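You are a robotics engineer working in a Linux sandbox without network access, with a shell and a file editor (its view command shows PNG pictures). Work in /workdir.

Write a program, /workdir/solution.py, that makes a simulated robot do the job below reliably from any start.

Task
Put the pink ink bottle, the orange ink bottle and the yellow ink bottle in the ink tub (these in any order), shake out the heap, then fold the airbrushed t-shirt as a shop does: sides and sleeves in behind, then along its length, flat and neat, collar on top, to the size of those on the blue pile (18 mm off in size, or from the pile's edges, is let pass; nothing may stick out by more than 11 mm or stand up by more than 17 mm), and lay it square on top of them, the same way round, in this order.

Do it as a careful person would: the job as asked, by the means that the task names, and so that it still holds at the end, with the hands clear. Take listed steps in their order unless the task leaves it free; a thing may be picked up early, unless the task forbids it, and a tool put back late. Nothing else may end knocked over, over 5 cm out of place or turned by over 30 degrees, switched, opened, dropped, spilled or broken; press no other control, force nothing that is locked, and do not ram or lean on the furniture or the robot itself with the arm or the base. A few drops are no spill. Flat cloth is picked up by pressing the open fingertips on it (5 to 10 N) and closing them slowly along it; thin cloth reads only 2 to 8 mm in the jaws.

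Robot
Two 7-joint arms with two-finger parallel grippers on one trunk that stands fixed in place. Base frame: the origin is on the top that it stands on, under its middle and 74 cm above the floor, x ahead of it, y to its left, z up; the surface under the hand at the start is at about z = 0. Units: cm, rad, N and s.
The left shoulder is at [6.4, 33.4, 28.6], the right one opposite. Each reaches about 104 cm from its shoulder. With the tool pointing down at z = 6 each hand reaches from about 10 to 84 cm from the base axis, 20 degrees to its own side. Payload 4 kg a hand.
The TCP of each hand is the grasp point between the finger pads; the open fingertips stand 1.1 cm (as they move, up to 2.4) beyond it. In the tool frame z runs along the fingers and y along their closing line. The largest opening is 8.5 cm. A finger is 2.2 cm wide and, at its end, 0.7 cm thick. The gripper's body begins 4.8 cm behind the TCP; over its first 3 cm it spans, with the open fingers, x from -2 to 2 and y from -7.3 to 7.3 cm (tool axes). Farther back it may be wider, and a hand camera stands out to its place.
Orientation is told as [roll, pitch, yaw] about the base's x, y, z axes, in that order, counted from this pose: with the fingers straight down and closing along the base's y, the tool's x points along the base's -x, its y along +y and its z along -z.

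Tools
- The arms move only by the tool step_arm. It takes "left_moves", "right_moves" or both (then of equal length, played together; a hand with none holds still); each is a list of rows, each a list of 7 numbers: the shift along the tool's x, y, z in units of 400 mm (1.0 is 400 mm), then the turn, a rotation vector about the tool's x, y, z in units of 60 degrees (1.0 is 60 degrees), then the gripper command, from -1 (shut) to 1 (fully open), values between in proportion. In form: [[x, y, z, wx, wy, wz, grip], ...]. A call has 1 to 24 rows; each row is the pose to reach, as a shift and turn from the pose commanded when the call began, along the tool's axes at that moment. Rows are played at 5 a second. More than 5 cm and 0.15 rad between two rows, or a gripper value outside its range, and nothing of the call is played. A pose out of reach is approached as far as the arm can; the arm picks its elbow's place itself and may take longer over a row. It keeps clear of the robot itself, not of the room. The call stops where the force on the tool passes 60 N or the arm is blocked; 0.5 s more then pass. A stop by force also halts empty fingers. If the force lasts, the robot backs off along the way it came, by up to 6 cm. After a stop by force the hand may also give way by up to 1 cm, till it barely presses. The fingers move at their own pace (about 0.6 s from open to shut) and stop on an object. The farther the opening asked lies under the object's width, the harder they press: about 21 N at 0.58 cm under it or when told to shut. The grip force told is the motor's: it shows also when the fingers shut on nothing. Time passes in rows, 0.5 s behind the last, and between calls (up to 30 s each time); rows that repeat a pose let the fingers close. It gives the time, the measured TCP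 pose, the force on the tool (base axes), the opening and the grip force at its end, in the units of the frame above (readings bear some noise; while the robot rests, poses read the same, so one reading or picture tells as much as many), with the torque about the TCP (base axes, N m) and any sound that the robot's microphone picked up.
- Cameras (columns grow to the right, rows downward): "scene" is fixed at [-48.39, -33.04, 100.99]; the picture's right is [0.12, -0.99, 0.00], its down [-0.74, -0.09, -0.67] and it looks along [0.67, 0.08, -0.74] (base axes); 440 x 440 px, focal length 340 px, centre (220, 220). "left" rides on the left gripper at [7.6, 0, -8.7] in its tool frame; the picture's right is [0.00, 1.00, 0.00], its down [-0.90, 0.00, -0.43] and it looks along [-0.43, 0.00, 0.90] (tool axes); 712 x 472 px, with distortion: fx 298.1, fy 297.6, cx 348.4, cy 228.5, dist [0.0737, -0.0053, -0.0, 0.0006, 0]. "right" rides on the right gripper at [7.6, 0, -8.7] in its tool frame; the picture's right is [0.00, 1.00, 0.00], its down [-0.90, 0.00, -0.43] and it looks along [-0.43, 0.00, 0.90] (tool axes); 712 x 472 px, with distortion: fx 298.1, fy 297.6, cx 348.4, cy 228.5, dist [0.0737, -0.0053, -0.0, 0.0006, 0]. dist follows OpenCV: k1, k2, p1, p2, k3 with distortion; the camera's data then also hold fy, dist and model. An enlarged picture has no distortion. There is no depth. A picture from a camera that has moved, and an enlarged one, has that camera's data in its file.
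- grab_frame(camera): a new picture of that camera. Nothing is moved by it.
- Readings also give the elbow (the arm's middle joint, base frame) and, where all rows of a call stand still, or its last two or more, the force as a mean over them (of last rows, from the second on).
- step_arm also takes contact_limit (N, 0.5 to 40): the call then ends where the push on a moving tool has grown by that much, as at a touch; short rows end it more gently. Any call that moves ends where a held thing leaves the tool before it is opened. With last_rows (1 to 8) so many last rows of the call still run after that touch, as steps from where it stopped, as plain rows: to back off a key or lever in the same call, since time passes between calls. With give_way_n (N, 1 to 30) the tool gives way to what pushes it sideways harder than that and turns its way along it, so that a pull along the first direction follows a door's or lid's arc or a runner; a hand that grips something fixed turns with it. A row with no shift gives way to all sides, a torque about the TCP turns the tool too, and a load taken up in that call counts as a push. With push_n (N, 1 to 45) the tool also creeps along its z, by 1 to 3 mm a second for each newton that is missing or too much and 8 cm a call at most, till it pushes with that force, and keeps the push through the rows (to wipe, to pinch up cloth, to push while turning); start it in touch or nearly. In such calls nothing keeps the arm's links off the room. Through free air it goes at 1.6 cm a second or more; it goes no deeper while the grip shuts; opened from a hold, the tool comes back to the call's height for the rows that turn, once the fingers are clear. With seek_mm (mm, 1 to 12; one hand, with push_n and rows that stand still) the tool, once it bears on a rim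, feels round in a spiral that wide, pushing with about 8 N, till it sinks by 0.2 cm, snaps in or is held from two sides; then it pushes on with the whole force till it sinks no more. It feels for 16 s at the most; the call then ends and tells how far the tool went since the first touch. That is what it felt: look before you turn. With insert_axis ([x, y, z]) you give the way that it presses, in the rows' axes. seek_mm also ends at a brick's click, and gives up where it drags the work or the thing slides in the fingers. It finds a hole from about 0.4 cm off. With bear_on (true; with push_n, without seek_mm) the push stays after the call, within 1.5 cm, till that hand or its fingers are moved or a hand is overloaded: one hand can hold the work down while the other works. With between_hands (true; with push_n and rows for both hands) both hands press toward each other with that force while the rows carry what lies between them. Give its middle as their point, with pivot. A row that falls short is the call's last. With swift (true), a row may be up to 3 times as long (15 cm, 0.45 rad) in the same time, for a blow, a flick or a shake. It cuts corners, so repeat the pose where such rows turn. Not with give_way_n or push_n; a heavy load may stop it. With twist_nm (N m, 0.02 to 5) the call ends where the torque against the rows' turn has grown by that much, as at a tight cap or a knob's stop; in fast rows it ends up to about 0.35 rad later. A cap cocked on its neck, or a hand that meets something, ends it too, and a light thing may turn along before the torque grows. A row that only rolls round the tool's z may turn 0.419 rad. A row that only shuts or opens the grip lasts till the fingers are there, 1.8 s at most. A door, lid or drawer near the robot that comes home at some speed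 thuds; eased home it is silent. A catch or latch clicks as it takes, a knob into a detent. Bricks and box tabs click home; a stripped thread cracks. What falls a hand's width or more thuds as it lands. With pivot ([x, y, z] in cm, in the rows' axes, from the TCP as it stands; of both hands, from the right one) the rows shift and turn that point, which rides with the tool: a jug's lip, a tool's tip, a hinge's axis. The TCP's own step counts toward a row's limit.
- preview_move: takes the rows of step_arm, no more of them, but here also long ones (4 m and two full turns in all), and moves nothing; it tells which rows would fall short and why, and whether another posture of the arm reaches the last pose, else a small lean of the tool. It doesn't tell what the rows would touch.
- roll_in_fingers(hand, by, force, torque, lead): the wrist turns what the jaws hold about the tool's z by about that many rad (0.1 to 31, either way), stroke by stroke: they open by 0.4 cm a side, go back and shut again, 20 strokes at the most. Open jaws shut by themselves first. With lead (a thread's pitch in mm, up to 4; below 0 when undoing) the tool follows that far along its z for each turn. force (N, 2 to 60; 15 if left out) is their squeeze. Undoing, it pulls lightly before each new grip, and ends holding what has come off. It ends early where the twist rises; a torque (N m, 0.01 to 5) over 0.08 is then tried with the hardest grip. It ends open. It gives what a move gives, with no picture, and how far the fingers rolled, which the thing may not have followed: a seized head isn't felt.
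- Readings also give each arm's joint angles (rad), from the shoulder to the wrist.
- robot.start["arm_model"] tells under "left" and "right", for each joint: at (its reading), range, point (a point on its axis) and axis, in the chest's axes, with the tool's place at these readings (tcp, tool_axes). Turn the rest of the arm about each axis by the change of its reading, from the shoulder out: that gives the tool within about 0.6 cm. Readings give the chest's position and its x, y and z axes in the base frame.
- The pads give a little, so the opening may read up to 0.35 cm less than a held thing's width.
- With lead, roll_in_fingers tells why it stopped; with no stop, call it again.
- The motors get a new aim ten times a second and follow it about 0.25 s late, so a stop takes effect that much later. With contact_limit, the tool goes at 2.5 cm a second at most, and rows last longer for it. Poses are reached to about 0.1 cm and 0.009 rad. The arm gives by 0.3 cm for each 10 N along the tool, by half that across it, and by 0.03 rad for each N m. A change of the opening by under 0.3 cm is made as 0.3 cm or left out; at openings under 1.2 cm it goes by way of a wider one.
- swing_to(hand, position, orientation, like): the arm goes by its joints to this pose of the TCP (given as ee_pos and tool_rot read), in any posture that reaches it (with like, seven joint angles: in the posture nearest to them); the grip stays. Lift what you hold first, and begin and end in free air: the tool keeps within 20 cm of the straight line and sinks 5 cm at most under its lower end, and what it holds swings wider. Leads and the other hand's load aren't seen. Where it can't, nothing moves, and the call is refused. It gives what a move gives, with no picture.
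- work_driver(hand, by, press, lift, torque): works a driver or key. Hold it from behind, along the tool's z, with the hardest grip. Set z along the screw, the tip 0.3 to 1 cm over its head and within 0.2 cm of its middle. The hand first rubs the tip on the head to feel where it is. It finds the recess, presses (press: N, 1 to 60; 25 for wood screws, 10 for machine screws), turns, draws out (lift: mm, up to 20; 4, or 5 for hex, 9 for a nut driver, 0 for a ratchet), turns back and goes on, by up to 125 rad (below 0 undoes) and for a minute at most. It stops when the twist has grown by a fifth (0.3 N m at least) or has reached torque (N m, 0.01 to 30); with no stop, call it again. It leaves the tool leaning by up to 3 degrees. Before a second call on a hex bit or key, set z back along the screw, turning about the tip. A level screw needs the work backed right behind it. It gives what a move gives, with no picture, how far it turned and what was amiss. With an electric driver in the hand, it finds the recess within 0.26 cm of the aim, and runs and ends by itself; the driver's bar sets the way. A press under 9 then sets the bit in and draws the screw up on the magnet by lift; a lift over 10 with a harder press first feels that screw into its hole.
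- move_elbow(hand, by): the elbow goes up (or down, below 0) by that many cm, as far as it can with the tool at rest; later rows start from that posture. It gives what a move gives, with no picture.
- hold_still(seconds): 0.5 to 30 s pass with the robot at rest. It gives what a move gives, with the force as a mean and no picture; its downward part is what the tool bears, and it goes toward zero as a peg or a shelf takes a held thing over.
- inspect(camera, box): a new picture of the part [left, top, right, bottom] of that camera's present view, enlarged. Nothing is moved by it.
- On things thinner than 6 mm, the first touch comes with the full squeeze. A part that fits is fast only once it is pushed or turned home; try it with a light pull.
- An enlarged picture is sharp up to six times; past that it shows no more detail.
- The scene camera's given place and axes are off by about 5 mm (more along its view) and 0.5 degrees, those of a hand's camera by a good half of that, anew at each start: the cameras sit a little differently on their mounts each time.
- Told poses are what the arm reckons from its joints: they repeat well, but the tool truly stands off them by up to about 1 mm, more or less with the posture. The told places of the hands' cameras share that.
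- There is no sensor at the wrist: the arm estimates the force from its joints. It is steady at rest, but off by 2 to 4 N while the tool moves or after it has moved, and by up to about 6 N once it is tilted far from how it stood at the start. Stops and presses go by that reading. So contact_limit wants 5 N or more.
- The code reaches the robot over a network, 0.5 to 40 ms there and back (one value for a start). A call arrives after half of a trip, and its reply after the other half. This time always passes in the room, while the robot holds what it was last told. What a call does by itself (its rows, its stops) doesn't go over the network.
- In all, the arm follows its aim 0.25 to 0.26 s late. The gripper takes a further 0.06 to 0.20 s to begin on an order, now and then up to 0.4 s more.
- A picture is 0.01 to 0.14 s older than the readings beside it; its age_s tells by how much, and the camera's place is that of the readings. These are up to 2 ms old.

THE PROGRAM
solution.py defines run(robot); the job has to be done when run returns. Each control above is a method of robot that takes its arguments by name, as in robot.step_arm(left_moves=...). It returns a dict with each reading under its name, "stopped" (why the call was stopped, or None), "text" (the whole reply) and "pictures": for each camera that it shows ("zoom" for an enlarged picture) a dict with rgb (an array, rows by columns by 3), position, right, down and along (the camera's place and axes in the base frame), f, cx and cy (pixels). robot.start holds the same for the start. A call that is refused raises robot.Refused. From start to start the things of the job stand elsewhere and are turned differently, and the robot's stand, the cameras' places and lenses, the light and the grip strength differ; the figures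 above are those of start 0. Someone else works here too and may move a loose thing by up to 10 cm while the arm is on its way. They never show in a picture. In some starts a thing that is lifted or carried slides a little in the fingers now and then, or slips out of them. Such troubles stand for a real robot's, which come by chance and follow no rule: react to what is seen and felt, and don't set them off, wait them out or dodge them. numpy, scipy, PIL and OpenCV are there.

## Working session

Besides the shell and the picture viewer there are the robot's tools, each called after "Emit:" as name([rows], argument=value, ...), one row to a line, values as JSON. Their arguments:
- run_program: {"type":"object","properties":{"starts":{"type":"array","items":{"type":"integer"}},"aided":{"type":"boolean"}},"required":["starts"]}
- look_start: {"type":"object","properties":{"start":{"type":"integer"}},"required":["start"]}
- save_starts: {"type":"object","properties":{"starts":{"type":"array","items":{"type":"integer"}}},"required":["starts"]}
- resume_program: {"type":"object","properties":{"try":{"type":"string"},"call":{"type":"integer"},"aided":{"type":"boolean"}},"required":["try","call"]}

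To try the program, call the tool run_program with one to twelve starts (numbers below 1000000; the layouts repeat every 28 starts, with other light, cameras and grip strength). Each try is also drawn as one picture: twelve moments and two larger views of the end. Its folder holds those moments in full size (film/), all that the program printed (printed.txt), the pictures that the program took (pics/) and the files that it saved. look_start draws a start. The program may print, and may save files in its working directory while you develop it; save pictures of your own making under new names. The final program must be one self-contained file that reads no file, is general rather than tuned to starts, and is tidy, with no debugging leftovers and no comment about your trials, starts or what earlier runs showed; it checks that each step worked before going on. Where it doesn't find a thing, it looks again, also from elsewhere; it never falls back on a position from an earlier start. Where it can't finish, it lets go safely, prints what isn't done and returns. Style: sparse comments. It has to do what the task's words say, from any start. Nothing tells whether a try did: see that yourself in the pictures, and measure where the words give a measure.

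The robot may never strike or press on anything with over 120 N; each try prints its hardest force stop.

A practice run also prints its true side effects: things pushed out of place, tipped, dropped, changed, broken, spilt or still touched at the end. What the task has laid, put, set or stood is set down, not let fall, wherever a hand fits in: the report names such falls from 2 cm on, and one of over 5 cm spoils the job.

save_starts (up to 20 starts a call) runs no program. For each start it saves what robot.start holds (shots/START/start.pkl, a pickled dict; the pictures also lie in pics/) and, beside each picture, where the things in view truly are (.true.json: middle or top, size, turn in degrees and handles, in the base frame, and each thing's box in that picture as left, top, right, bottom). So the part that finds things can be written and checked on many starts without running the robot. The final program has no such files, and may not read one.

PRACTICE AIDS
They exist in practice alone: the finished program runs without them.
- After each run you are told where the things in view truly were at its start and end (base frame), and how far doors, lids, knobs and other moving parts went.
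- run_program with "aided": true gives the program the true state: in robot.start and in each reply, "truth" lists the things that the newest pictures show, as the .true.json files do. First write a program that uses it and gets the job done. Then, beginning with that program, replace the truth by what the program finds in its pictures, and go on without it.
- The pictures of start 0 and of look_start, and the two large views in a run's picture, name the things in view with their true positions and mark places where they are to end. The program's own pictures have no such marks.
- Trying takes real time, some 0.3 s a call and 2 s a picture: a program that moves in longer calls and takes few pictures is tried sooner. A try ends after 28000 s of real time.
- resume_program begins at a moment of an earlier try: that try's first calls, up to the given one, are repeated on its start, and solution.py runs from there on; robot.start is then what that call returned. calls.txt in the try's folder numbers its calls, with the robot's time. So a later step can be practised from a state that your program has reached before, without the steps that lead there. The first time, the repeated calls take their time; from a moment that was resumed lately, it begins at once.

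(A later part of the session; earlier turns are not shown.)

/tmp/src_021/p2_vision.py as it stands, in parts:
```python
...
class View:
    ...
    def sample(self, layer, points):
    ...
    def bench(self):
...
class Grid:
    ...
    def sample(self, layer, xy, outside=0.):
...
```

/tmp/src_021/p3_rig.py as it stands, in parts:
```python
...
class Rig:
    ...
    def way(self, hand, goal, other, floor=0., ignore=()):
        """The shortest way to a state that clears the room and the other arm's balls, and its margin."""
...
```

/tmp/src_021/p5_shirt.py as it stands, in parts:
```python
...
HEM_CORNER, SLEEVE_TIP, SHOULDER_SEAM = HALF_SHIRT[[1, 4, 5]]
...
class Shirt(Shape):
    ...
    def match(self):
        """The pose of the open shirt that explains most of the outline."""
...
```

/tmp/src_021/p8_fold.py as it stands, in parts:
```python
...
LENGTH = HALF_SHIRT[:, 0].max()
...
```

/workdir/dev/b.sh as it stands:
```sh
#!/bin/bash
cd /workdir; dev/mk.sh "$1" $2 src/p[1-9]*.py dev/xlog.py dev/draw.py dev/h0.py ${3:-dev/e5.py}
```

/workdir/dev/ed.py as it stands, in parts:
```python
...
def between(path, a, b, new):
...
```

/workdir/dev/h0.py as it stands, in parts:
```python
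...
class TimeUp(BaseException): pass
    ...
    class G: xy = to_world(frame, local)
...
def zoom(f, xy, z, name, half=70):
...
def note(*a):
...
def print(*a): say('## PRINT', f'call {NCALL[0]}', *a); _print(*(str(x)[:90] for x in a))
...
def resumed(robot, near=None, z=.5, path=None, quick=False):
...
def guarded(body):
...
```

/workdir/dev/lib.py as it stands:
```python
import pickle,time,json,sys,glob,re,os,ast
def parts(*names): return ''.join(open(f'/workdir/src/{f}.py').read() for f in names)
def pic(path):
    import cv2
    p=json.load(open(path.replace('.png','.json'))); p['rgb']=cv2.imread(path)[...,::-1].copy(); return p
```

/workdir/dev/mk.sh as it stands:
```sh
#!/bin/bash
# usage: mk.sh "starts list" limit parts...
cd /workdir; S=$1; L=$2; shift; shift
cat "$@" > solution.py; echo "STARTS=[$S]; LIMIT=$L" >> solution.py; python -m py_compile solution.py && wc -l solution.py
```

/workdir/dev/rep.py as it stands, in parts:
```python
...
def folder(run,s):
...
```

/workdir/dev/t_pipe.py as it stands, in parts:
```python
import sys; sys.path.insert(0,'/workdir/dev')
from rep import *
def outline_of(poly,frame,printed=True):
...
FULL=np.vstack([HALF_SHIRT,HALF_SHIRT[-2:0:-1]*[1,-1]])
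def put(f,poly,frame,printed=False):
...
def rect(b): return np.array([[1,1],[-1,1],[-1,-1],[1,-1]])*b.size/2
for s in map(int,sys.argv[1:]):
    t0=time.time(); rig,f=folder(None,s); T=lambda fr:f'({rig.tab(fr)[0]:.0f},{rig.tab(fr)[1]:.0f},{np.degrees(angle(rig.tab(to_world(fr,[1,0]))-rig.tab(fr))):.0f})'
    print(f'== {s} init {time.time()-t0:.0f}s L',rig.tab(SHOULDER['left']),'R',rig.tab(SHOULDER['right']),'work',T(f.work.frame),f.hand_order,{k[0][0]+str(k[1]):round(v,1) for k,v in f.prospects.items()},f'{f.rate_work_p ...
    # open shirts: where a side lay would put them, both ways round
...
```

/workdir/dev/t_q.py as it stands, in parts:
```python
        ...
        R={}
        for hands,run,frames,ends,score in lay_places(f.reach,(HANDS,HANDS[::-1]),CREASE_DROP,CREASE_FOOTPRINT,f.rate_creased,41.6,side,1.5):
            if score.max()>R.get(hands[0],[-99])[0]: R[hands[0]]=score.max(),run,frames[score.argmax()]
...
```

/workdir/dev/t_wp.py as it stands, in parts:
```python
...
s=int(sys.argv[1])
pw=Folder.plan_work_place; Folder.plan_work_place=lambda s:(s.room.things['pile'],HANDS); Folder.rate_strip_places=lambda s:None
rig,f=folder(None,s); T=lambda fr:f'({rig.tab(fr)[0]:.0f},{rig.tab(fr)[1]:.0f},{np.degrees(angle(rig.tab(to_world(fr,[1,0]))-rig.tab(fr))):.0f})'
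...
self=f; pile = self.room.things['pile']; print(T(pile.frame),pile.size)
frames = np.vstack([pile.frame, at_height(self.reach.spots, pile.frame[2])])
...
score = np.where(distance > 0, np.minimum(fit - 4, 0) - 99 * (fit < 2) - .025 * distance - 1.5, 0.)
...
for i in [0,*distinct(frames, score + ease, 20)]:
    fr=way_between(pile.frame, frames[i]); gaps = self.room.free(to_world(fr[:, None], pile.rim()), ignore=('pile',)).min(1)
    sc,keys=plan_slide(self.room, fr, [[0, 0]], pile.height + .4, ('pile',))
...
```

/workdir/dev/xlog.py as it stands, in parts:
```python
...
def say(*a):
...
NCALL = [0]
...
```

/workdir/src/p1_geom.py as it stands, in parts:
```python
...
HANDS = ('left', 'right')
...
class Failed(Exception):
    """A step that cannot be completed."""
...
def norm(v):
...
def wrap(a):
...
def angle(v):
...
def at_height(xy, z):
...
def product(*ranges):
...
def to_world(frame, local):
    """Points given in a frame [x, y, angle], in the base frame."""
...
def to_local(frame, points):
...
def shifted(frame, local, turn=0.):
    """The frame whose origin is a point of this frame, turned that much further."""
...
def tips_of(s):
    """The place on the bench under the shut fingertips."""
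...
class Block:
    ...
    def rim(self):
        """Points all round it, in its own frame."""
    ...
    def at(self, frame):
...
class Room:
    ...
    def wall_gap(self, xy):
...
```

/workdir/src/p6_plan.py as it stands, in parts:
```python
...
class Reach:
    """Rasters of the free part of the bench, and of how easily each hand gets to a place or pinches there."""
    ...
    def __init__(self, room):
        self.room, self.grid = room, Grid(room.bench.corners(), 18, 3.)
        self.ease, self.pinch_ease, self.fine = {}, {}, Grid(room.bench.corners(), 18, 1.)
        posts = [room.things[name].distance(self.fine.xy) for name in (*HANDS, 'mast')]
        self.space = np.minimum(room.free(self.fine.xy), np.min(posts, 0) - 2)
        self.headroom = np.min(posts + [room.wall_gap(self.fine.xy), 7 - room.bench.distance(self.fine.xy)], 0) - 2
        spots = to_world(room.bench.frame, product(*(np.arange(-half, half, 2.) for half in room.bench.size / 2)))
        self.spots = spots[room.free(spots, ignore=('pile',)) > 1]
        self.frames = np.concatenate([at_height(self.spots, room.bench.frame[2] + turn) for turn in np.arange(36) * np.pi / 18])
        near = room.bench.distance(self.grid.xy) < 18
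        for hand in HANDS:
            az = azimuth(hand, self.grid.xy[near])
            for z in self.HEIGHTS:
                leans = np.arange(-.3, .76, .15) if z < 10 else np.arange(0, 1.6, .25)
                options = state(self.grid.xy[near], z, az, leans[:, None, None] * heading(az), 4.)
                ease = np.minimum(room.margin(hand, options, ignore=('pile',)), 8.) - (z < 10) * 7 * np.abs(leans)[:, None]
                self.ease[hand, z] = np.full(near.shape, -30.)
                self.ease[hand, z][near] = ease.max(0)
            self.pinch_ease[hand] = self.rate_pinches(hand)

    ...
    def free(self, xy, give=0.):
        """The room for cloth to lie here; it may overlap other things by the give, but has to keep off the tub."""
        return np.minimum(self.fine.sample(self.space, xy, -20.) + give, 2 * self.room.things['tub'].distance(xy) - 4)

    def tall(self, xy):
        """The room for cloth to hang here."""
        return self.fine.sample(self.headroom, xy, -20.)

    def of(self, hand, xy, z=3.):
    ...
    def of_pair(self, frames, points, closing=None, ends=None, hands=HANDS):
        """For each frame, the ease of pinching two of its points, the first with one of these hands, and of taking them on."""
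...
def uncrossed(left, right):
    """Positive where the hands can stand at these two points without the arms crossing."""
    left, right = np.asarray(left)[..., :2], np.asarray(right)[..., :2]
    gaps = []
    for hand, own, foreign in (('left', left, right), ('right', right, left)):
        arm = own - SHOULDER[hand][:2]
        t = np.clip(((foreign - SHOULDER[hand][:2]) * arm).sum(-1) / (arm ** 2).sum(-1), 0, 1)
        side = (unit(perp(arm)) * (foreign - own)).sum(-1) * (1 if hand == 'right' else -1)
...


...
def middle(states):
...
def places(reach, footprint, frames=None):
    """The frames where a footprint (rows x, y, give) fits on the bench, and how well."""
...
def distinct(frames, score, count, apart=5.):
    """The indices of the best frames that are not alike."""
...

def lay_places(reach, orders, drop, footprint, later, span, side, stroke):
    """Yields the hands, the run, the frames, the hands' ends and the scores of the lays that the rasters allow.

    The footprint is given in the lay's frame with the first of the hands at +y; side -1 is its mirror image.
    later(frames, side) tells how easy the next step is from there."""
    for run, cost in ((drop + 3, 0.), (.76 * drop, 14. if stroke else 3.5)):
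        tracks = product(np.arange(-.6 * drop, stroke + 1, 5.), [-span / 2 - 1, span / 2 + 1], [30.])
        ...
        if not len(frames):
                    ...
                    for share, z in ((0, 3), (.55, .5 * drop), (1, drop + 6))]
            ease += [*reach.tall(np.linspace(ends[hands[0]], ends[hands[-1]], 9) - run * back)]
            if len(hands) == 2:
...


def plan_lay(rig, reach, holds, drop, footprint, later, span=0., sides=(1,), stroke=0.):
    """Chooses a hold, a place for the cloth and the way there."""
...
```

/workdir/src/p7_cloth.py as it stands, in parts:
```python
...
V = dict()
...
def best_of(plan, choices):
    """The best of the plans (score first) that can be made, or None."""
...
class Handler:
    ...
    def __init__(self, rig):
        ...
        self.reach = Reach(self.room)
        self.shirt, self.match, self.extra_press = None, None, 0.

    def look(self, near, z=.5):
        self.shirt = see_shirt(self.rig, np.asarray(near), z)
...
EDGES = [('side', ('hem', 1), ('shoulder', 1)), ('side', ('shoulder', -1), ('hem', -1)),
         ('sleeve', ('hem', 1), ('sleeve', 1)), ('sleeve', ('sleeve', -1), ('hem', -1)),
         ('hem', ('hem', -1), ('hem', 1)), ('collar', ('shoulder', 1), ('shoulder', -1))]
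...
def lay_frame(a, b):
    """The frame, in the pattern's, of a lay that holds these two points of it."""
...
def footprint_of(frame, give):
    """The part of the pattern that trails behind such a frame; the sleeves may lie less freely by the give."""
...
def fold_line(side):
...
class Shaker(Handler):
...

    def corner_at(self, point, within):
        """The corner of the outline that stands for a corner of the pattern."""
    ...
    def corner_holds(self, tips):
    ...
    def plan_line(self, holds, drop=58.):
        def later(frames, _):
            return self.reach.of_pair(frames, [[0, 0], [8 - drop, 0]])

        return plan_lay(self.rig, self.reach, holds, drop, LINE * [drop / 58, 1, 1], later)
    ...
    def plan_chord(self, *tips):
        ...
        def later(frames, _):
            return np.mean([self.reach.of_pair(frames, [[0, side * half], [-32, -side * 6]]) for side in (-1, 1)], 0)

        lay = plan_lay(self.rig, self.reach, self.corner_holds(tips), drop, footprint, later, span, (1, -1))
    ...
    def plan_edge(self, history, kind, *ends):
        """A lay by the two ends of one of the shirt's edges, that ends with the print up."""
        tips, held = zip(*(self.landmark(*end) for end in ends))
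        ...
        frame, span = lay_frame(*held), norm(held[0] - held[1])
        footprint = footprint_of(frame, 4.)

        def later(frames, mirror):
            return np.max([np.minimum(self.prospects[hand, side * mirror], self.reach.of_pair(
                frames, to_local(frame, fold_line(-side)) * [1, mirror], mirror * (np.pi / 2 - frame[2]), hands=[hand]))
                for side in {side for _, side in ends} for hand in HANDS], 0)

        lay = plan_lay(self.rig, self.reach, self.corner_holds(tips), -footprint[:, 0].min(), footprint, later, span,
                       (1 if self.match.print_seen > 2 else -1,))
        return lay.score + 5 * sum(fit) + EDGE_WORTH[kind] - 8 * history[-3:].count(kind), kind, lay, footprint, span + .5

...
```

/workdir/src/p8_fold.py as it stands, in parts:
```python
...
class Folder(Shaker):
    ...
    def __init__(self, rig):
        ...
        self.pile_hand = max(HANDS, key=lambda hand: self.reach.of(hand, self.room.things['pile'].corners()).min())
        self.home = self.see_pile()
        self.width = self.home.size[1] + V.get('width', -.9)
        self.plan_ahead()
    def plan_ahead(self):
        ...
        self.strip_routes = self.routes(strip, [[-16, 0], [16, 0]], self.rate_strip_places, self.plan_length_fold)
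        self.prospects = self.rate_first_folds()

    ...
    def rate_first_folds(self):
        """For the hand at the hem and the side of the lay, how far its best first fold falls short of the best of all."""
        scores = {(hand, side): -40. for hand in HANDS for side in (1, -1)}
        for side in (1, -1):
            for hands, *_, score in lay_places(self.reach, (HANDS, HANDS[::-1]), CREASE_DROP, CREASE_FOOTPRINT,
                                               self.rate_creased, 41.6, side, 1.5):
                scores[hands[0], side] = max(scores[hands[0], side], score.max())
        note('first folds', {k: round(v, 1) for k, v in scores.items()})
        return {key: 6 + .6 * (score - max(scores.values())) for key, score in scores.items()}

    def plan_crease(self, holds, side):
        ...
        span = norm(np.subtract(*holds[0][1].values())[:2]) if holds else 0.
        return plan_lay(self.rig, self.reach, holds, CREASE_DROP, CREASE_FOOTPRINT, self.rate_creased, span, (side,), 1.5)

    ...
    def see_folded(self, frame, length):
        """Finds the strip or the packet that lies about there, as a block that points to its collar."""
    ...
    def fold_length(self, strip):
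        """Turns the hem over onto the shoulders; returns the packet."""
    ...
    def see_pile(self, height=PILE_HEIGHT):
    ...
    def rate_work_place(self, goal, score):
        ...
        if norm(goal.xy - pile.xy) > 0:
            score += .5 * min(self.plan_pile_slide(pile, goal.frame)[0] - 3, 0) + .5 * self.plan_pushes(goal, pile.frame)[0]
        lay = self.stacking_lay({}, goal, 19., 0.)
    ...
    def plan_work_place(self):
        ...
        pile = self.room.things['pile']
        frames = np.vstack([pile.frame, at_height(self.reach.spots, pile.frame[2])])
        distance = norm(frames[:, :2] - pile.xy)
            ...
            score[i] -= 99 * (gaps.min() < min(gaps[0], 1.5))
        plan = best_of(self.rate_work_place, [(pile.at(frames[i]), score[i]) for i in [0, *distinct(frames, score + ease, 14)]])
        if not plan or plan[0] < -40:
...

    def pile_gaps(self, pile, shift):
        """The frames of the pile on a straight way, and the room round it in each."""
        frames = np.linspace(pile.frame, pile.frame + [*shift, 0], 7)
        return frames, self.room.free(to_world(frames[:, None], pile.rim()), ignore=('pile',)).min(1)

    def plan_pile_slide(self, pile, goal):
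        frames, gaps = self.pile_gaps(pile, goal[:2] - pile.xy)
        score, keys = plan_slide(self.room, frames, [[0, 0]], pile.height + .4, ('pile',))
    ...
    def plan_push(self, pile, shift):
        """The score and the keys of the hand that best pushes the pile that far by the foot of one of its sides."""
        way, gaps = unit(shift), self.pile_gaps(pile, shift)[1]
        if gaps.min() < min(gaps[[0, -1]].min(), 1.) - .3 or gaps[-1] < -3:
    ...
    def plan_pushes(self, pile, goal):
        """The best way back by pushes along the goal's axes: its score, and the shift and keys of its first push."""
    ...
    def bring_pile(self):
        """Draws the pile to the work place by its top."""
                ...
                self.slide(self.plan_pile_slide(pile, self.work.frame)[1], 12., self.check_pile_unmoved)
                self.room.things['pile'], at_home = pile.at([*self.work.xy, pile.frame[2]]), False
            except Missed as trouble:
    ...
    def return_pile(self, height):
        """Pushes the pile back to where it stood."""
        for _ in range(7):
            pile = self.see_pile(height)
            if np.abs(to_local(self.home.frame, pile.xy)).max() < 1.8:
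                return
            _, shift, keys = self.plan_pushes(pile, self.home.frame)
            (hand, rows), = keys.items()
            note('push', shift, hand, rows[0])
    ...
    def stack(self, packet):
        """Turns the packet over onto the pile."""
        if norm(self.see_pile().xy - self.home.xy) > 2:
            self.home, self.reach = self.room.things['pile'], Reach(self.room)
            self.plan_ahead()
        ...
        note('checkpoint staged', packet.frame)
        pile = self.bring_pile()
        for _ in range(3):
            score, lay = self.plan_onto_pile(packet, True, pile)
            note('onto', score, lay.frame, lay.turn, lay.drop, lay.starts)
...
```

```bash
cd /workdir; sed -i 's/; Folder.rate_strip_places=lambda s:None/; Folder.plan_ahead=lambda s:None/; s/fr=way_between(pile.frame, frames\[i\])/fr=np.linspace(pile.frame, frames[i],7)/; /^W=rig.W/,$d' dev/t_wp.py; cat >> dev/t_wp.py <<'E'
    try: print('    ',self.rate_work_place(pile.at(frames[i]),score[i])[0])
    except Failed as e: print('    ',e)
E
python dev/t_wp.py 13 | cut -c1-200 | head -50
```

```text
L [64.5 30. ] R [130.5  30. ] {'mast': array([98., 22.]), 'left': array([64., 30.]), 'right': array([130.,  30.]), 'rag 3': array([81., 18.]), 'pile': array([18., 57.]), 'tub': array([90., 54.]), 'pin
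(18,57,-110) [22.9 21.6]
(18,57,-110) 0.0 -29.2 gaps [3.9 3.9 3.9 3.9 3.9 3.9 3.9] slide 5.0 ['left'] push None
     -inf
(116,61,-110) -4.5 4.8 gaps [ 3.9  7.2  6.5  4.7 -4.5 -3.6  3.4] slide -0.2 ['left'] push None
     the pile cannot be slid there
(68,61,-110) -3.2 3.1 gaps [3.9 7.2 6.5 5.7 5.  4.3 3.6] slide 4.8 ['left'] push None
     the pile cannot be pushed back
(140,59,-110) -4.5 3.7 gaps [ 3.9  7.5  7.1 -5.9 -3.7  6.   5.6] slide -1.6 ['left'] push None
     the pile cannot be slid there
(61,61,-110) -3.0 0.7 gaps [3.9 7.2 6.5 5.7 5.  4.3 3.6] slide 4.8 ['left'] push None
     the pile cannot be pushed back
(144,55,-110) -4.6 1.9 gaps [ 3.9  8.2  6.6 -4.5 -6.   5.8  5.9] slide -102.9 ['left'] push None
     the pile cannot be slid there
(134,61,-110) -4.8 1.9 gaps [ 3.9  7.2  6.5 -2.8 -2.5  2.3  3.6] slide -0.8 ['left'] push None
     the pile cannot be slid there
(122,61,-110) -4.5 1.4 gaps [ 3.9  7.2  6.5  1.8 -2.4 -5.4  3.6] slide -0.0 ['left'] push None
     the pile cannot be slid there
(66,55,-110) -2.7 -1.6 gaps [3.9 8.2 8.5 8.7 8.8 5.7 4.2] slide 3.9 ['left'] push None
     the pile cannot be pushed back
(55,61,-110) -2.9 -1.6 gaps [3.9 7.2 6.5 5.7 5.  4.3 3.6] slide 4.9 ['left'] push -5.860029297060118
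     -inf
(128,61,-110) -4.7 0.1 gaps [ 3.9  7.2  6.5 -0.8 -0.8 -2.7  3.6] slide -0.2 ['left'] push None
     the pile cannot be slid there
(114,55,-110) -5.8 0.8 gaps [ 3.9  8.2  8.5  4.2 -4.3 -2.6  2.1] slide -0.3 ['left'] push None
     the pile cannot be slid there
(60,55,-110) -2.5 -2.6 gaps [3.9 8.2 8.5 8.7 9.  7.  5.5] slide 3.9 ['left'] push -3.205231762883359
     -inf
(49,61,-110) -2.7 -3.4 gaps [3.9 7.2 6.5 5.7 5.  4.3 3.6] slide 4.9 ['left'] push -4.929100227340027
     -inf
(146,61,-110) -5.1 -1.3 gaps [ 3.9  7.2  6.5 -5.4 -4.6  4.3  3.6] slide -4.3 ['left'] push None
     the pile cannot be slid there
(112,45,-110) -4.0 -2.8 gaps [ 3.9  9.8  7.1  3.2 -3.8 -4.5  3.9] slide -0.7 ['left'] push None
     the pile cannot be slid there
(54,55,-110) -2.4 -4.5 gaps [3.9 8.2 8.5 8.7 9.  9.3 6.4] slide 4.9 ['left'] push -5.272139636840173
     -inf
(43,61,-110) -2.6 -4.9 gaps [3.9 7.2 6.5 5.7 5.  4.3 3.6] slide 4.9 ['left'] push -4.821807744433591
     -inf
(146,49,-110) -4.7 -3.0 gaps [ 3.9  9.2  4.8 -4.2 -5.2  0.7  3.9] slide -104.0 ['left'] push None
     the pile cannot be slid there
(140,51,-110) -4.5 -3.8 gaps [ 3.9  8.8  5.2 -5.1 -4.3  3.8  6.3] slide -1.7 ['left'] push None
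     the pile cannot be slid there
(48,55,-110) -2.2 -6.2 gaps [3.9 8.2 8.5 8.7 9.  9.3 9.6] slide 4.9 ['left'] push None
     the pile cannot be pushed back
```

```bash
cd /workdir; python - <<'E'
import sys; sys.path.insert(0,'/workdir/dev'); from ed import *
between(P8,"        frames = np.vstack([pile.frame, at_height(self.reach.spots, pile.frame[2])])","        plan = best_of(self.rate_work_place",'''        frames = np.vstack([pile.frame] + [at_height(self.reach.spots, pile.frame[2] + turn) for turn in (-.3, -.15, 0, .15, .3)])
        distance = norm(frames[:, :2] - pile.xy)
        fit = self.room.free(to_world(frames[:, None], pile.rim()), ignore=('pile',)).min(1)
        score = np.minimum(fit - 4, 0) - 99 * (fit < 2) - .025 * distance - 3 * np.abs(frames[:, 2] - pile.frame[2]) - 1.5
        score[0] = 0.
        ease = np.minimum(self.reach.of_pair(frames, [[-14, 8], [-14, -8]], None, [[12, 8], [12, -8]]), 5)
        for i in np.flatnonzero(score + ease > -10)[1:]:
            gaps = self.pile_gaps(pile, frames[i])[1]
            score[i] -= 99 * (gaps.min() < min(gaps[0], 1.5))
''')
sub(P8,"distinct(frames, score + ease, 14)","distinct(frames, score + ease, 20, 4.5)")
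sub(P8,'''    def pile_gaps(self, pile, shift):
        """The frames of the pile on a straight way, and the room round it in each."""
        frames = np.linspace(pile.frame, pile.frame + [*shift, 0], 7)
''','''    def pile_gaps(self, pile, goal):
        """The frames of the pile on its straight way to a goal, and the room round it in each."""
        frames = np.linspace(pile.frame, [*goal[:2], pile.frame[2] + wrap(goal[2] - pile.frame[2])], 7)
''')
sub(P8,"self.pile_gaps(pile, goal[:2] - pile.xy)","self.pile_gaps(pile, goal)")
sub(P8,"self.pile_gaps(pile, shift)[1]","self.pile_gaps(pile, pile.frame + [*shift, 0])[1]")
sub(P8,"self.plan_pushes(goal, pile.frame)[0]","self.plan_pushes(goal, [*pile.xy, goal.frame[2]])[0]")
sub(P8,"pile.at([*self.work.xy, pile.frame[2]]), False","pile.at(self.work.frame), False")
sub(P8,'''        for _ in range(7):
            pile = self.see_pile(height)
            if np.abs(to_local(self.home.frame, pile.xy)).max() < 1.8:
                return
            _, shift, keys = self.plan_pushes(pile, self.home.frame)
''','''        goal = np.array([*self.home.xy, self.work.frame[2]])
        for _ in range(8):
            pile = self.see_pile(height)
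            if np.abs(to_local(goal, pile.xy)).max() < 1.8:
                return
            _, shift, keys = self.plan_pushes(pile, goal)
''')
# lays that end face down, where none can end face up
sub(P7,'''        """A lay by the two ends of one of the shirt's edges, that ends with the print up."""''','''        """A lay by the two ends of one of the shirt's edges, that ends with the print up if it can."""''')
sub(P7,'''        footprint = footprint_of(frame, 4.)

        def later(frames, mirror):
            return np.max([np.minimum(self.prospects[hand, side * mirror], self.reach.of_pair(
                frames, to_local(frame, fold_line(-side)) * [1, mirror], mirror * (np.pi / 2 - frame[2]), hands=[hand]))
                for side in {side for _, side in ends} for hand in HANDS], 0)

        lay = plan_lay(self.rig, self.reach, self.corner_holds(tips), -footprint[:, 0].min(), footprint, later, span,
                       (1 if self.match.print_seen > 2 else -1,))
''','''        footprint, upward = footprint_of(frame, 4.), 1 if self.match.print_seen > 2 else -1

        def later(frames, mirror):
            options = []
            for hand, side in itertools.product(HANDS, (1, -1)):
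                ease = self.reach.of_pair(frames, to_local(frame, fold_line(-side)) * [1, mirror],
                                          mirror * (np.pi / 2 - frame[2]), hands=[hand])
                further = mirror != upward or side not in (ends[0][1], ends[1][1])
                options.append(np.minimum(ease, np.minimum(self.prospects[hand, side * mirror], 5) - 5 * further))
            return np.maximum(np.max(options, 0), -8)

        lay = plan_lay(self.rig, self.reach, self.corner_holds(tips), -footprint[:, 0].min(), footprint, later, span, (1, -1))
''')
E
cat > dev/t_open.py <<'E'
import sys; sys.path.insert(0,'/workdir/dev')
from rep import *
exec(open('/workdir/dev/t_pipe.py').read().split('for s in map')[0].split('from rep import *')[1])
for s in map(int,sys.argv[1:]):
    rig,f=folder(None,s); T=lambda fr:f'({rig.tab(fr)[0]:.0f},{rig.tab(fr)[1]:.0f},{np.degrees(angle(rig.tab(to_world(fr,[1,0]))-rig.tab(fr))):.0f})'
    print('==',s,T(f.work.frame),{k[0][0]+str(k[1]):round(v,1) for k,v in f.prospects.items()},flush=True)
    held=np.array([HEM_CORNER+[1.4,-1.4],SHOULDER_SEAM+[-2,-.6]]); F=lay_frame(*held); fp=footprint_of(F,4.)
    for first in HANDS:
      for side in (1,-1):
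        frames,base=places(f.reach,fp*[1,side,1]); e=f.reach.of_pair(frames,to_local(F,held)*[1,side],hands=[first])
        i=(np.minimum(e,5)+base).argmax()
        for up in (True,False):
            S=shifted(frames[i],to_local(F,[0,0])*[1,side],-side*F[2]); out=f' {first[0]}{side}'; hist=['line','chord']; tuck=0; t0=time.time()
            for n in range(6):
                put(f,FULL,S,up); out+=f" {T(S)}{'U' if up else 'D'}"
                p=n and best_of(f.plan_first_fold,[(sd,0) for sd in (1,-1) if sd!=tuck])
                if p: out+=f' FOLD {p[1].score:.0f}'; break
                p=best_of(f.plan_edge,[(hist,*e) for e in EDGES])
                if not p: out+=' NONE'; break
                sc,kind,lay,fp2,span=p; hist.append(kind); out+=f' {kind} {lay.score:.0f} r{-lay.way[0,0]:.0f}'
                h=list(lay.starts); a,b=[to_local(S,tips_of(lay.starts[k])) for k in h]; G=lay_frame(a,b)
                e={k:to_world(at_height(lay.frame[:2],lay.turn),lay.starts[k][:2]-middle(lay.starts)) for k in h}; m=np.sign(to_local(lay.frame,e[h[0]])[1])
                S=shifted(lay.frame,to_local(G,[0,0])*[1,m],-m*G[2]); up=up^(m<0); tuck=np.sign(a[1])*m if kind=='side' else 0
            print(out,f'{time.time()-t0:.0f}s',flush=True)
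E
(timeout 570 python dev/t_open.py 13 2>&1 | tail -30) > /tmp/o1 & (timeout 570 python dev/t_open.py 2 2>&1 | tail -30) >/tmp/o2; wait; cat /tmp/o1 /tmp/o2
```

```text
== 13 (56,57,-93) {'l1': np.float64(-1.6), 'l-1': np.float64(6.0), 'r1': np.float64(-21.0), 'r-1': np.float64(-21.0)}
 l1 (108,57,2)U side 9 r32 (110,59,-2)U FOLD 10 8s
 l1 (108,57,2)D side 10 r32 (108,59,-2)U FOLD 10 8s
 l-1 (111,60,-12)U side 7 r32 (108,58,-1)U FOLD 10 11s
 l-1 (111,60,-12)D side 9 r32 (110,59,-2)U FOLD 10 13s
 r1 (150,60,-168)U side -12 r32 (151,58,-179)D collar -5 r32 (122,83,-80)U side 3 r32 (102,61,-2)U FOLD 10 24s
 r1 (150,60,-168)D side -12 r32 (151,58,-179)U collar -6 r32 (131,34,90)U FOLD 2 19s
 r-1 (153,57,178)U collar -6 r32 (132,34,90)U FOLD 1 7s
 r-1 (153,57,178)D collar -5 r32 (122,83,-80)U side 3 r32 (102,61,-2)U FOLD 10 13s
== 2 (18,62,-97) {'l1': np.float64(-21.6), 'l-1': np.float64(-21.6), 'r1': np.float64(6.0), 'r-1': np.float64(2.0)}
 l1 (23,14,62)U collar -5 r32 (80,60,-170)U FOLD 8 10s
 l1 (23,14,62)D collar -3 r32 (52,85,-90)U FOLD 7 10s
 l-1 (125,22,78)U side -26 r32 (140,21,82)D side -26 r32 (140,21,81)D side -26 r32 (140,20,81)D side -26 r32 (140,21,82)D side -26 r32 (140,21,81)D side -25 r32 16s
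 l-1 (125,22,78)D side -26 r32 (140,21,82)U side -26 r32 (140,21,81)U side -26 r32 (140,20,81)U side -26 r32 (140,21,82)U side -26 r32 (140,21,81)U side -25 r32 15s
 r1 (135,64,-98)U side -17 r32 (148,64,-101)D side -10 r32 (147,64,-101)D side -10 r32 (147,64,-101)D side -10 r32 (147,64,-101)D side -10 r32 (147,64,-101)D side -10 r32 17s
 r1 (135,64,-98)D side -17 r32 (148,64,-101)U side -10 r32 (147,64,-101)U side -10 r32 (147,64,-101)U side -10 r32 (147,64,-101)U side -10 r32 (147,64,-101)U side -10 r32 18s
 r-1 (52,29,178)U side 1 r32 (79,56,168)U FOLD 0 4s
 r-1 (52,29,178)D side 4 r45 (55,57,-128)U FOLD 10 4s
```

```bash
cd /workdir; python - <<'E'
import sys; sys.path.insert(0,'/workdir/dev'); from ed import *
sub(P6,"self.headroom = np.min(posts + [room.wall_gap(self.fine.xy), 7 - room.bench.distance(self.fine.xy)], 0) - 2","self.headroom = np.min(posts + [room.wall_gap(self.fine.xy)], 0) - 2")
sub(P6,'''    def tall(self, xy):
        """The room for cloth to hang here."""
        return self.fine.sample(self.headroom, xy, -20.)
''','''    def tall(self, xy, overhang):
        """The room for cloth to hang here, which may be that far beyond the bench."""
        return np.minimum(self.fine.sample(self.headroom, xy, -20.), overhang - self.room.bench.distance(xy))
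''')
sub(P6,"9) - run * back)]","9) - run * back, 11. if span else 3.)]")
sub(P6,"def lay_places(reach, orders, drop, footprint, later, span, side, stroke):","def lay_places(reach, orders, drop, footprint, later, span, side, stroke, neat):")
sub(P6,"14. if stroke else 3.5","14. if neat else 3.5")
sub(P6,"later(frames, side) tells how easy the next step is from there.","later(frames, side) tells how easy the next step is from there. A short run crumples the cloth's far end.")
sub(P6,"span=0., sides=(1,), stroke=0.):","span=0., sides=(1,), stroke=0., neat=False):")
sub(P6,"later, span, side, stroke):\n            for hold","later, span, side, stroke, neat):\n            for hold")
sub(P8,"41.6, side, 1.5):\n                scores[hands[0], side] = max(scores[hands[0], side], score.max())\n","41.6, side, 1.5, True):\n                scores[hands[0], side] = max(scores[hands[0], side], score.max())\n                good.append(at_height(frames[score.argmax()], score.max()))\n")
sub(P8,"for hands, *_, score in lay_places(","for hands, _, frames, _, score in lay_places(")
sub(P8,"scores = {(hand, side): -40. for hand in HANDS for side in (1, -1)}","scores, good = {(hand, side): -40. for hand in HANDS for side in (1, -1)}, []")
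sub(P8,'''        """For the hand at the hem and the side of the lay, how far its best first fold falls short of the best of all."""''','''        """For the hand at the hem and the side of the lay, the ease of the best first fold; and the places of the good ones."""''')
sub(P8,"        return {key: 6 + .6 * (score - max(scores.values())) for key, score in scores.items()}\n","""        best = max(scores.values())
        return {key: 6 + .6 * (score - best) for key, score in scores.items()}, [xy for *xy, score in good if score > best - 5]
""")
sub(P8,"self.prospects = self.rate_first_folds()","self.prospects, self.good_places = self.rate_first_folds()")
sub(P8,"span, (side,), 1.5)","span, (side,), 1.5, True)")
sub(P7,"""later, span, (1, -1))
        return lay.score + 5""","""later, span, (1, -1), neat=True)
        if lay.score < -18:
            raise Failed('there is no room for that')
        return lay.score + 5""")
sub(P7,"            return self.reach.of_pair(frames, [[0, 0], [8 - drop, 0]])\n","            return self.homeward(frames, self.reach.of_pair(frames, [[0, 0], [8 - drop, 0]]))\n")
sub(P7,"            return np.mean([self.reach.of_pair(frames, [[0, side * half], [-32, -side * 6]]) for side in (-1, 1)], 0)\n","""            ease = [self.reach.of_pair(frames, [[0, side * half], [-32, -side * 6]]) for side in (-1, 1)]
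            return self.homeward(frames, np.mean(ease, 0))
""")
sub(P7,"return np.maximum(np.max(options, 0), -8)","return self.homeward(frames, np.maximum(np.max(options, 0), -6))")
sub(P7,"    def corner_at(",'''    def homeward(self, frames, ease):
        """The ease, less for frames far from where the shirt can be folded."""
        distance = norm(to_world(frames, [-15., 0.])[:, None] - self.good_places).min(1)
        return np.minimum(ease, 5) - .05 * np.maximum(distance - 35, 0)

    def corner_at(''')
sub(P7,"""        self.shirt, self.match, self.extra_press = None, None, 0.
""","""        self.shirt, self.match, self.extra_press = None, None, 0.
        self.prospects, self.good_places = {}, []
""")
sub('dev/t_q.py',"41.6,side,1.5)","41.6,side,1.5,True)")
E
sed -i 's/round(v,1) for k,v in f.prospects/float(round(v,1)) for k,v in f.prospects/' dev/t_open.py dev/t_pipe.py
(timeout 570 python dev/t_open.py 13 0 2>&1 | tail -30) > /tmp/o1 & (timeout 570 python dev/t_open.py 2 20 2>&1 | tail -30) >/tmp/o2; wait; cat /tmp/o1 /tmp/o2
```

```text
== 13 (56,57,-93) {'l1': -3.4, 'l-1': 6.0, 'r1': -22.8, 'r-1': -22.8}
 l1 (108,57,2)U side 8 r45 (110,55,-2)U FOLD 9 10s
 l1 (108,57,2)D side 9 r45 (108,55,-2)U FOLD 9 10s
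 l-1 (111,60,-12)U side 7 r45 (110,54,-1)U FOLD 9 15s
 l-1 (111,60,-12)D side 8 r45 (108,55,-2)U FOLD 9 17s
 r1 (150,60,-168)U side -10 r45 (151,54,-179)D collar -6 r45 (103,55,0)U FOLD 9 28s
 r1 (150,60,-168)D side -10 r45 (151,54,-179)U side -9 r45 (151,54,-179)D collar -6 r45 (103,55,0)U FOLD 9 39s
 r-1 (153,57,178)U side -9 r45 (151,54,-178)D collar -7 r45 (103,55,-0)U FOLD 9 24s
 r-1 (153,57,178)D side -9 r45 (151,54,-178)U side -9 r45 (151,54,-179)D collar -6 r45 (103,55,0)U FOLD 9 33s
<string>:1380: RuntimeWarning: invalid value encountered in divide
== 0 (50,36,-99) {'l1': 5.2, 'l-1': 4.5, 'r1': 6.0, 'r-1': 4.8}
 l1 (150,30,172)U side 10 r45 (152,37,179)U FOLD 11 15s
 l1 (150,30,172)D side 11 r45 (154,37,179)U FOLD 11 18s
 l-1 (145,20,158)U side 10 r45 (152,36,178)U FOLD 11 18s
 l-1 (145,20,158)D side 7 r45 (154,26,-178)U FOLD 11 19s
 r1 (103,39,-18)U side 10 r45 (110,37,1)U FOLD 13 21s
 r1 (103,39,-18)D side 10 r45 (106,36,2)U FOLD 13 21s
 r-1 (104,39,-12)U side 11 r45 (110,36,2)U FOLD 13 22s
 r-1 (104,39,-12)D side 12 r45 (106,36,2)U FOLD 13 23s
== 2 (18,62,-97) {'l1': -21.6, 'l-1': -21.6, 'r1': 6.0, 'r-1': 2.0}
 l1 (23,14,62)U side -15 r45 (29,26,49)U collar -4 r45 (58,79,-90)D side 2 r45 (55,57,-129)U FOLD 10 42s
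 l1 (23,14,62)D side -15 r45 (29,26,49)D collar -1 r45 (58,79,-90)U FOLD 4 30s
 l-1 (125,22,78)U NONE 4s
 l-1 (125,22,78)D NONE 4s
 r1 (135,64,-98)U NONE 9s
 r1 (135,64,-98)D NONE 10s
 r-1 (52,29,178)U side -2 r45 (55,57,-128)D side 7 r45 (55,57,-129)U FOLD 10 14s
 r-1 (52,29,178)D side 4 r45 (55,57,-128)U FOLD 10 5s
== 20 (58,61,-84) {'l1': -3.4, 'l-1': 6.0, 'r1': -22.8, 'r-1': -22.8}
 l1 (109,58,2)U side 8 r45 (110,55,-2)U FOLD 9 12s
 l1 (109,58,2)D side 9 r45 (108,55,-2)U FOLD 9 10s
 l-1 (112,61,-12)U side 6 r45 (110,55,-1)U FOLD 9 14s
 l-1 (112,61,-12)D side 8 r45 (108,55,-2)U FOLD 9 14s
 r1 (78,61,-168)U side -14 r45 (154,55,-179)D collar -7 r45 (103,55,-0)U FOLD 8 26s
 r1 (78,61,-168)D side -14 r45 (154,55,-179)U side -9 r45 (154,55,-179)D collar -8 r45 (103,55,0)U FOLD 8 42s
 r-1 (81,58,178)U side -11 r45 (154,55,-178)D collar -7 r45 (103,55,-0)U FOLD 8 34s
 r-1 (81,58,178)D side -11 r45 (154,55,-178)U side -9 r45 (154,55,-179)D collar -8 r45 (103,55,0)U FOLD 8 36s
```

```bash
cd /workdir; python - <<'E'
import sys; sys.path.insert(0,'/workdir/dev'); from ed import *
sub(P6,"/ (arm ** 2).sum(-1), 0, 1)","/ (1e-6 + (arm ** 2).sum(-1)), 0, 1)")
sub(P6,"self.space = np.minimum(room.free(self.fine.xy), np.min(posts, 0) - 2)","self.space = np.minimum(room.free(self.fine.xy, ignore=('pile',)), np.min(posts, 0) - 2)\n        self.kept_free = room.things['pile']")
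sub(P6,"        return np.minimum(self.fine.sample(self.space, xy, -20.) + give, 2 * self.room.things['tub'].distance(xy) - 4)","        space = np.minimum(self.fine.sample(self.space, xy, -20.), self.kept_free.distance(xy))\n        return np.minimum(space + give, 2 * self.room.things['tub'].distance(xy) - 4)")
sub(P8,"self.home, self.reach = self.room.things['pile'], Reach(self.room)","self.home = self.reach.kept_free = self.room.things['pile']")
sub(P8,"self.home = self.see_pile()\n","self.home = self.reach.kept_free = self.see_pile()\n")
E
cat > dev/e13.py <<'E'
def body(robot):
    f = resumed(robot); V.update(hang_pics=1)
    strip = f.see_folded(np.array([45.92, -.63, .61]), LENGTH)
    packet = f.fold_length(strip)
    say('## CP packet', NCALL[0], packet.frame)
    pile = f.stack(packet)
    say('## CP laid', NCALL[0]); f.see_pile(7.6); zoom(f, pile.xy, 5., 'side', 55)
    f.return_pile(7.6); zoom(f, f.home.xy, 5., 'side', 55)
run = guarded(body)
E
python - <<'E'
import sys; sys.path.insert(0,'/workdir/dev'); from ed import *
sub(P8,"        pile = self.bring_pile()\n","        pile = self.bring_pile()\n        note('checkpoint pile brought', pile.frame, packet.frame, self.home.frame, self.hand_order)\n")
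E
dev/b.sh 24 3000 dev/e13.py; python dev/fake.py 24; tail -5 /tmp/fake_start24/log.txt
```

```text
2608 solution.py
error GiveUp('the pile is not in sight')
                                       ~~~~~~~~~~~~~^^
  File "solution.py", line 2316, in see_pile
    raise GiveUp('the pile is not in sight')
GiveUp: the pile is not in sight
```

Emit:
resume_program(try="018_start24", call=243, aided=true)

```text
start 24: the program ran to its end; ended at 676 s after 40 calls; force stops 0; side effects: none; picture: runs/022_start24/film.png
truly, at the start (base frame, cm): pink ink bottle middle [28.6, -13.3, 5.0], turned 35.0 degrees; ink tub inside top [13.2, -17.6, 0.4], turned 52.0 degrees; orange ink bottle middle [25.0, -8.2, 5.0], turned 24.0 degrees; yellow ink bottle middle [16.5, -1.3, 5.0], turned 59.0 degrees; airbrushed t-shirt middle [42.4, 62.4, 3.2], its own corners (two of the hem, then the upper outer ends) [[43.8, 68.4, 0.2], [41.0, 61.3, 0.1], [32.4, 57.2, 0.8], [35.9, 66.1, 1.3]], the middle of its top edge [31.6, 56.9, 0.4], 19% lying open; folded t-shirt middle [66.2, 34.1, 3.1], turned 56.0 degrees; folded t-shirt middle [64.5, 34.0, 1.0], turned 54.0 degrees
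truly, at the end (base frame, cm): pink ink bottle middle [17.4, -16.5, 5.4], turned 23.0 degrees; orange ink bottle middle [11.6, -16.0, 5.4], turned 50.0 degrees; yellow ink bottle middle [13.3, -21.6, 5.4], turned 96.0 degrees; airbrushed t-shirt middle [31.4, 43.5, 1.0], its own corners (two of the hem, then the upper outer ends) [[23.9, 32.7, 0.9], [34.0, 30.9, 0.8], [28.5, 41.7, 1.5], [32.8, 42.1, 1.3]], the middle of its top edge [28.0, 32.4, 0.2], 29% lying open; folded t-shirt middle [64.5, 34.0, 1.0], turned 54.0 degrees; ink tub middle [13.2, -17.6, 2.3], turned 52.0 degrees; folded t-shirt middle [66.2, 34.1, 3.1], turned 56.0 degrees
error Failed('no place to look from')
```

```bash
cd /workdir; grep -v 'unplanned' runs/022_start24/log.txt | cut -c1-330 | tail -90; python dev/show.py 022_start24 400
```

```text
[1 t=584.6 R=33] step 8  |l [57.92, 32.97, 37.93] F[1.1, -0.3, 0.1] w8.5 e[15, 33, 70] 
[2 t=584.6 R=34] grab  {'camera': 'left'} 
## PILE 2 [65.87 34.53  2.5 ] [23.43 21.18] 0.81 [([66.2, 34.1, 3.1], 56.0, [21.5, 24.4, 2.1]), ([64.5, 34.0, 1.0], 54.0, [21.5, 24.4, 2.1])]
## R=41 call 2 work place -3.9173811098843214 [36.73  3.35  2.5 ] ('left', 'right')
## R=45 call 2 goals [([31.1, 42.9, 4.5], np.float64(-10.7))]
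## R=54 call 2 goals [([36.7, 31.6, 2.2], np.float64(4.5)), ([42.4, 20.3, 2.5], np.float64(4.5)), ([33.9, 11.8, 2.4], np.float64(4.3)), ([36.7, 14.7, 5.7], np.float64(-1.5)), ([29.7, 21.7, 1.8], np.float64(4.3)), ([33.9, 11.8, 1.0], np.float64(-1.0)), ([42.4, 20.3, 2.0], np.float64(4.5)), ([36.7, 9.0, 3.2], np.float64(4.5)), ([3
## R=55 call 2 first folds {('left', 1): np.float64(4.2), ('left', -1): np.float64(7.8), ('right', 1): np.float64(4.3), ('right', -1): np.float64(4.7)}
[3 t=607.6 R=75] step 1  |r [36.0, -2.09, 38.01] F[1.5, 0.1, 0.3] w8.53 e[10, -23, 69] 
[4 t=607.6 R=77] grab  {'camera': 'right'} 
[5 t=607.6 R=77] grab  {'camera': 'scene'} 
[6 t=610.6 R=81] step 8  |l [56.97, 22.66, 37.94] F[0.2, 0.8, 2.6] w8.5 e[25, 36, 66] 
[7 t=610.6 R=82] grab  {'camera': 'left'} 
## LOOK 2 call 7 R=83 area 1054 score 59 print 0 frame [22.33 -9.24  0.62] {'own_corners': [[29.2, -19.9, 1.3], [23.9, -9.2, 0.9], [59.0, 4.5, 2.6], [55.1, 7.0, 1.3]], 'neck': [65.4, 11.3, 0.2], 'lies_open': 0.57, 'top_z': 2.8, 'size': None}
## MEASURED 7 [45.9  -0.57  0.6 ] [48.29 22.18] taper 0.6996167247386921 out 0.6212196657666382 true None 2.8
## R=84 call 7 bring plan_length_fold [45.9  -0.57  0.6 ] 2.6810074544807483 2.1789807222758846
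## R=84 call 7 turn over {'left': array([21.36, -6.73,  2.41, -1.22,  0.07,  0.03,  4.  ]), 'right': array([ 31.79, -21.39,   2.52,  -0.72,  -0.06,   0.16,   4.  ])} {'left': array([57.05, 18.3 ,  4.  , -1.22,  0.21, -0.33,  0.  ]), 'right': array([66.51,  3.54,  4.  , -0.72,  0.13,  0.08,  0.  ])}
[8 t=615.1 R=88] step 6  |r [39.3, -26.13, 38.06] F[0.2, -1.4, 1.0] w8.53 e[6, -34, 71] 
[9 t=618.2 R=92] step 12  |l [21.22, -6.69, 11.38] F[1.8, 0.4, 0.1] w4.07 e[17, 14, 65] 
[10 t=620.4 R=95] step 8  |r [31.86, -21.38, 11.45] F[0.8, -1.6, 1.0] w4.03 e[17, -25, 69] 
[11 t=620.4 R=96] grab  {'camera': 'left'} 
[12 t=621.6 R=100] step 3  |l [21.37, -6.66, 3.61] F[0.0, -0.2, 0.7] w4.07 e[18, 9, 61] |r [31.82, -21.39, 3.71] F[1.6, -1.5, 0.7] w4.03 e[26, -23, 64] 
[13 t=624.0 R=118] step 9  |l [23.09, -6.25, 2.74] F[-3.2, -0.2, 11.7] w0.36 e[20, 9, 61] |r [33.01, -20.02, 2.81] F[-2.3, -3.4, 14.2] w0.47 e[27, -22, 64] 
[14 t=625.2 R=127] step 1  |l [23.11, -5.97, 3.73] F[0.1, 1.8, 0.9] w0.32 e[19, 10, 61] |r [33.09, -19.93, 3.88] F[1.7, -1.8, -0.3] w0.4 e[25, -22, 64] 
[15 t=630.5 R=163] step 23  |l [57.05, 18.3, 4.0] F[-0.6, 0.8, 1.4] w0.32 e[36, 41, 57] |r [66.5, 3.65, 4.15] F[1.0, -1.2, 1.6] w0.4 e[34, -7, 46] 
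[16 t=633.2 R=178] step 8  |l [61.23, 20.76, 12.7] F[0.1, 0.9, 0.7] w8.5 e[31, 44, 61] |r [70.07, 6.79, 12.95] F[1.5, -0.5, 0.1] w8.53 e[33, -8, 49] 
[17 t=636.0 R=182] step 10  |l [67.04, 33.02, 49.96] F[2.2, 1.5, -2.1] w8.5 e[16, 43, 68] 
[18 t=638.4 R=184] swin  {'hand': 'left'} |l [67.03, 32.97, 50.0] F[1.1, 1.2, -0.8] w8.5 e[17, 37, 69] 
[19 t=640.4 R=186] step 7  |r [48.5, 10.71, 26.14] F[1.3, -1.6, -0.9] w8.53 e[14, -3, 57] 
[20 t=640.4 R=188] grab  {'camera': 'right'} 
[21 t=640.4 R=189] grab  {'camera': 'scene'} 
## LOOK 4 call 21 R=189 area 521 score 45 print 0 frame [53.75 18.35 -0.95] {'own_corners': [[68.1, 8.3, 1.0], [61.7, 16.4, 0.8], [59.0, 4.7, 2.1], [55.0, 7.2, 1.3]], 'neck': [65.2, 11.4, 0.2], 'lies_open': 0.3, 'top_z': 3.3, 'size': None}
## MEASURED 21 [55.82  5.95  0.64] [23.67 22.75] taper -0.719178921568618 out 0.28908953134139814 true None 3.3
## CP packet 21 [55.82  5.95  0.64]
[22 t=642.7 R=192] step 4  |l [57.95, 33.03, 38.03] F[0.9, -0.9, -0.5] w8.5 e[14, 33, 70] 
[23 t=642.7 R=193] grab  {'camera': 'left'} 
## PILE 23 [65.87 34.53  2.51] [23.46 21.15] 0.82 [([66.2, 34.1, 3.1], 56.0, [21.5, 24.4, 2.1]), ([64.5, 34.0, 1.0], 54.0, [21.5, 24.4, 2.1])]
## R=194 call 23 bring plan_onto_pile [55.82  5.95  0.64] None -13.042801271744176
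## R=194 call 23 leg [31.08 42.94 -1.83] {'left': array([55.72,  5.79,  2.6 ,  1.  ,  0.08,  0.13,  8.  ])}
[24 t=645.9 R=198] step 8  |r [37.2, -19.66, 26.01] F[1.5, -2.8, -0.6] w8.53 e[6, -43, 69] 
[25 t=649.3 R=201] swin  {'hand': 'right'} |r [37.25, -19.65, 26.01] F[2.5, -2.8, 0.8] w8.53 e[1, -36, 70] 
[26 t=651.7 R=205] step 9  |l [55.67, 5.77, 11.6] F[-0.3, 0.5, 0.8] w8.21 e[28, 13, 58] 
[27 t=651.7 R=206] grab  {'camera': 'left'} 
[28 t=654.3 R=220] step 5  |l [55.7, 5.76, 2.63] F[0.2, 0.5, 2.0] w7.92 e[31, 11, 54] 
[29 t=656.5 R=234] step 8 {'push_n': 7.5} |l [55.81, 5.78, 2.05] F[-1.6, 0.3, 6.3] w7.99 e[31, 11, 54] 
[30 t=661.8 R=279] step 24  |l [38.63, 25.54, 1.9] F[2.0, -3.1, 11.7] w8.28 e[30, 34, 63] 
[31 t=665.4 R=311] step 15  |l [31.2, 43.1, 1.86] F[2.5, -0.7, 9.2] w8.28 e[19, 59, 60] 
[32 t=666.2 R=318] step 2  |l [31.06, 42.61, 3.1] F[1.6, 2.8, 1.6] w8.53 e[18, 58, 60] STOP stopped in row 2 (left hand): the arm was blocked (upper arm on something outside); the commanded pose is now 
[33 t=668.2 R=321] step 2  |l [31.34, 42.12, 3.66] F[-0.3, 0.6, 0.7] w8.53 e[18, 57, 61] STOP stopped in row 2 (left hand): the arm was blocked (upper arm on something outside); the commanded pose is now 
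[34 t=669.2 R=322] step 2  |l [31.32, 41.96, 5.41] F[1.5, 2.7, 0.7] w8.53 e[16, 57, 62] STOP stopped in row 2 (left hand): the arm was blocked (upper arm on something outside); the commanded pose is now 
[35 t=670.5 R=324] step 2  |l [31.49, 41.23, 5.97] F[-0.6, 2.4, 1.1] w8.53 e[16, 57, 62] STOP stopped in row 2 (left hand): the arm was blocked (upper arm on something outside); the commanded pose is now 
[36 t=671.6 R=325] step 2  |l [31.62, 40.59, 6.55] F[-0.3, 1.5, 1.1] w8.53 e[16, 57, 62] STOP stopped in row 2 (left hand): the arm was blocked (upper arm on something outside); the commanded pose is now 
[37 t=672.8 R=327] step 2  |l [31.75, 39.75, 7.4] F[0.5, 0.8, 0.8] w8.53 e[16, 56, 62] STOP stopped in row 2 (left hand): the arm was blocked (upper arm on something outside); the commanded pose is now 
[38 t=673.8 R=328] step 2  |l [31.84, 38.76, 8.12] F[-0.7, 1.7, 1.0] w8.53 e[15, 56, 62] STOP stopped in row 2 (left hand): the arm was blocked (upper arm on something outside); the commanded pose is now 
[39 t=674.7 R=330] step 2  |l [31.83, 37.98, 8.75] F[0.4, 0.7, 1.1] w8.53 e[15, 56, 62] STOP stopped in row 2 (left hand): the arm was blocked (upper arm on something outside); the commanded pose is now 
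[40 t=676.4 R=332] step 2  |l [31.97, 37.15, 9.6] F[-0.2, 1.8, 1.3] w8.53 e[15, 55, 63] STOP stopped in row 2 (left hand): the arm was blocked (upper arm on something outside); the commanded pose is now 
Traceback (most recent call last):
  File "solution.py", line 2595, in run
    try: body(robot)
         ~~~~^^^^^^^
  File "solution.py", line 2604, in body
    pile = f.stack(packet)
  File "solution.py", line 2478, in stack
    packet, _ = self.bring(packet, self.packet_routes, self.plan_onto_pile)
                ~~~~~~~~~~^^^^^^^^^^^^^^^^^^^^^^^^^^^^^^^^^^^^^^^^^^^^^^^^^
  File "solution.py", line 2089, in bring
    block = self.see_folded(frame, LENGTH if block.size[0] > .7 * LENGTH else LENGTH / 2)
  File "solution.py", line 2245, in see_folded
    self.look(to_world(frame, product(np.array([-1, 0, 1]) * (length / 2 + 4), [-14, 14])), 1.5 if packet else .8)
    ~~~~~~~~~^^^^^^^^^^^^^^^^^^^^^^^^^^^^^^^^^^^^^^^^^^^^^^^^^^^^^^^^^^^^^^^^^^^^^^^^^^^^^^^^^^^^^^^^^^^^^^^^^^^^^
  File "solution.py", line 2572, in _look2
    _look(self, near, z); t = shirt_truth(self.rig); m = self.match
    ~~~~~^^^^^^^^^^^^^^^
  File "solution.py", line 1732, in look
    self.shirt = see_shirt(self.rig, np.asarray(near), z)
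                 ~~~~~~~~~^^^^^^^^^^^^^^^^^^^^^^^^^^^^^^^
  File "solution.py", line 1283, in see_shirt
    views.append(rig.look(at_height(near, z)))
                 ~~~~~~~~^^^^^^^^^^^^^^^^^^^^
  File "solution.py", line 846, in look
    raise Failed('no place to look from')
<run_path>.Failed: no place to look from
```

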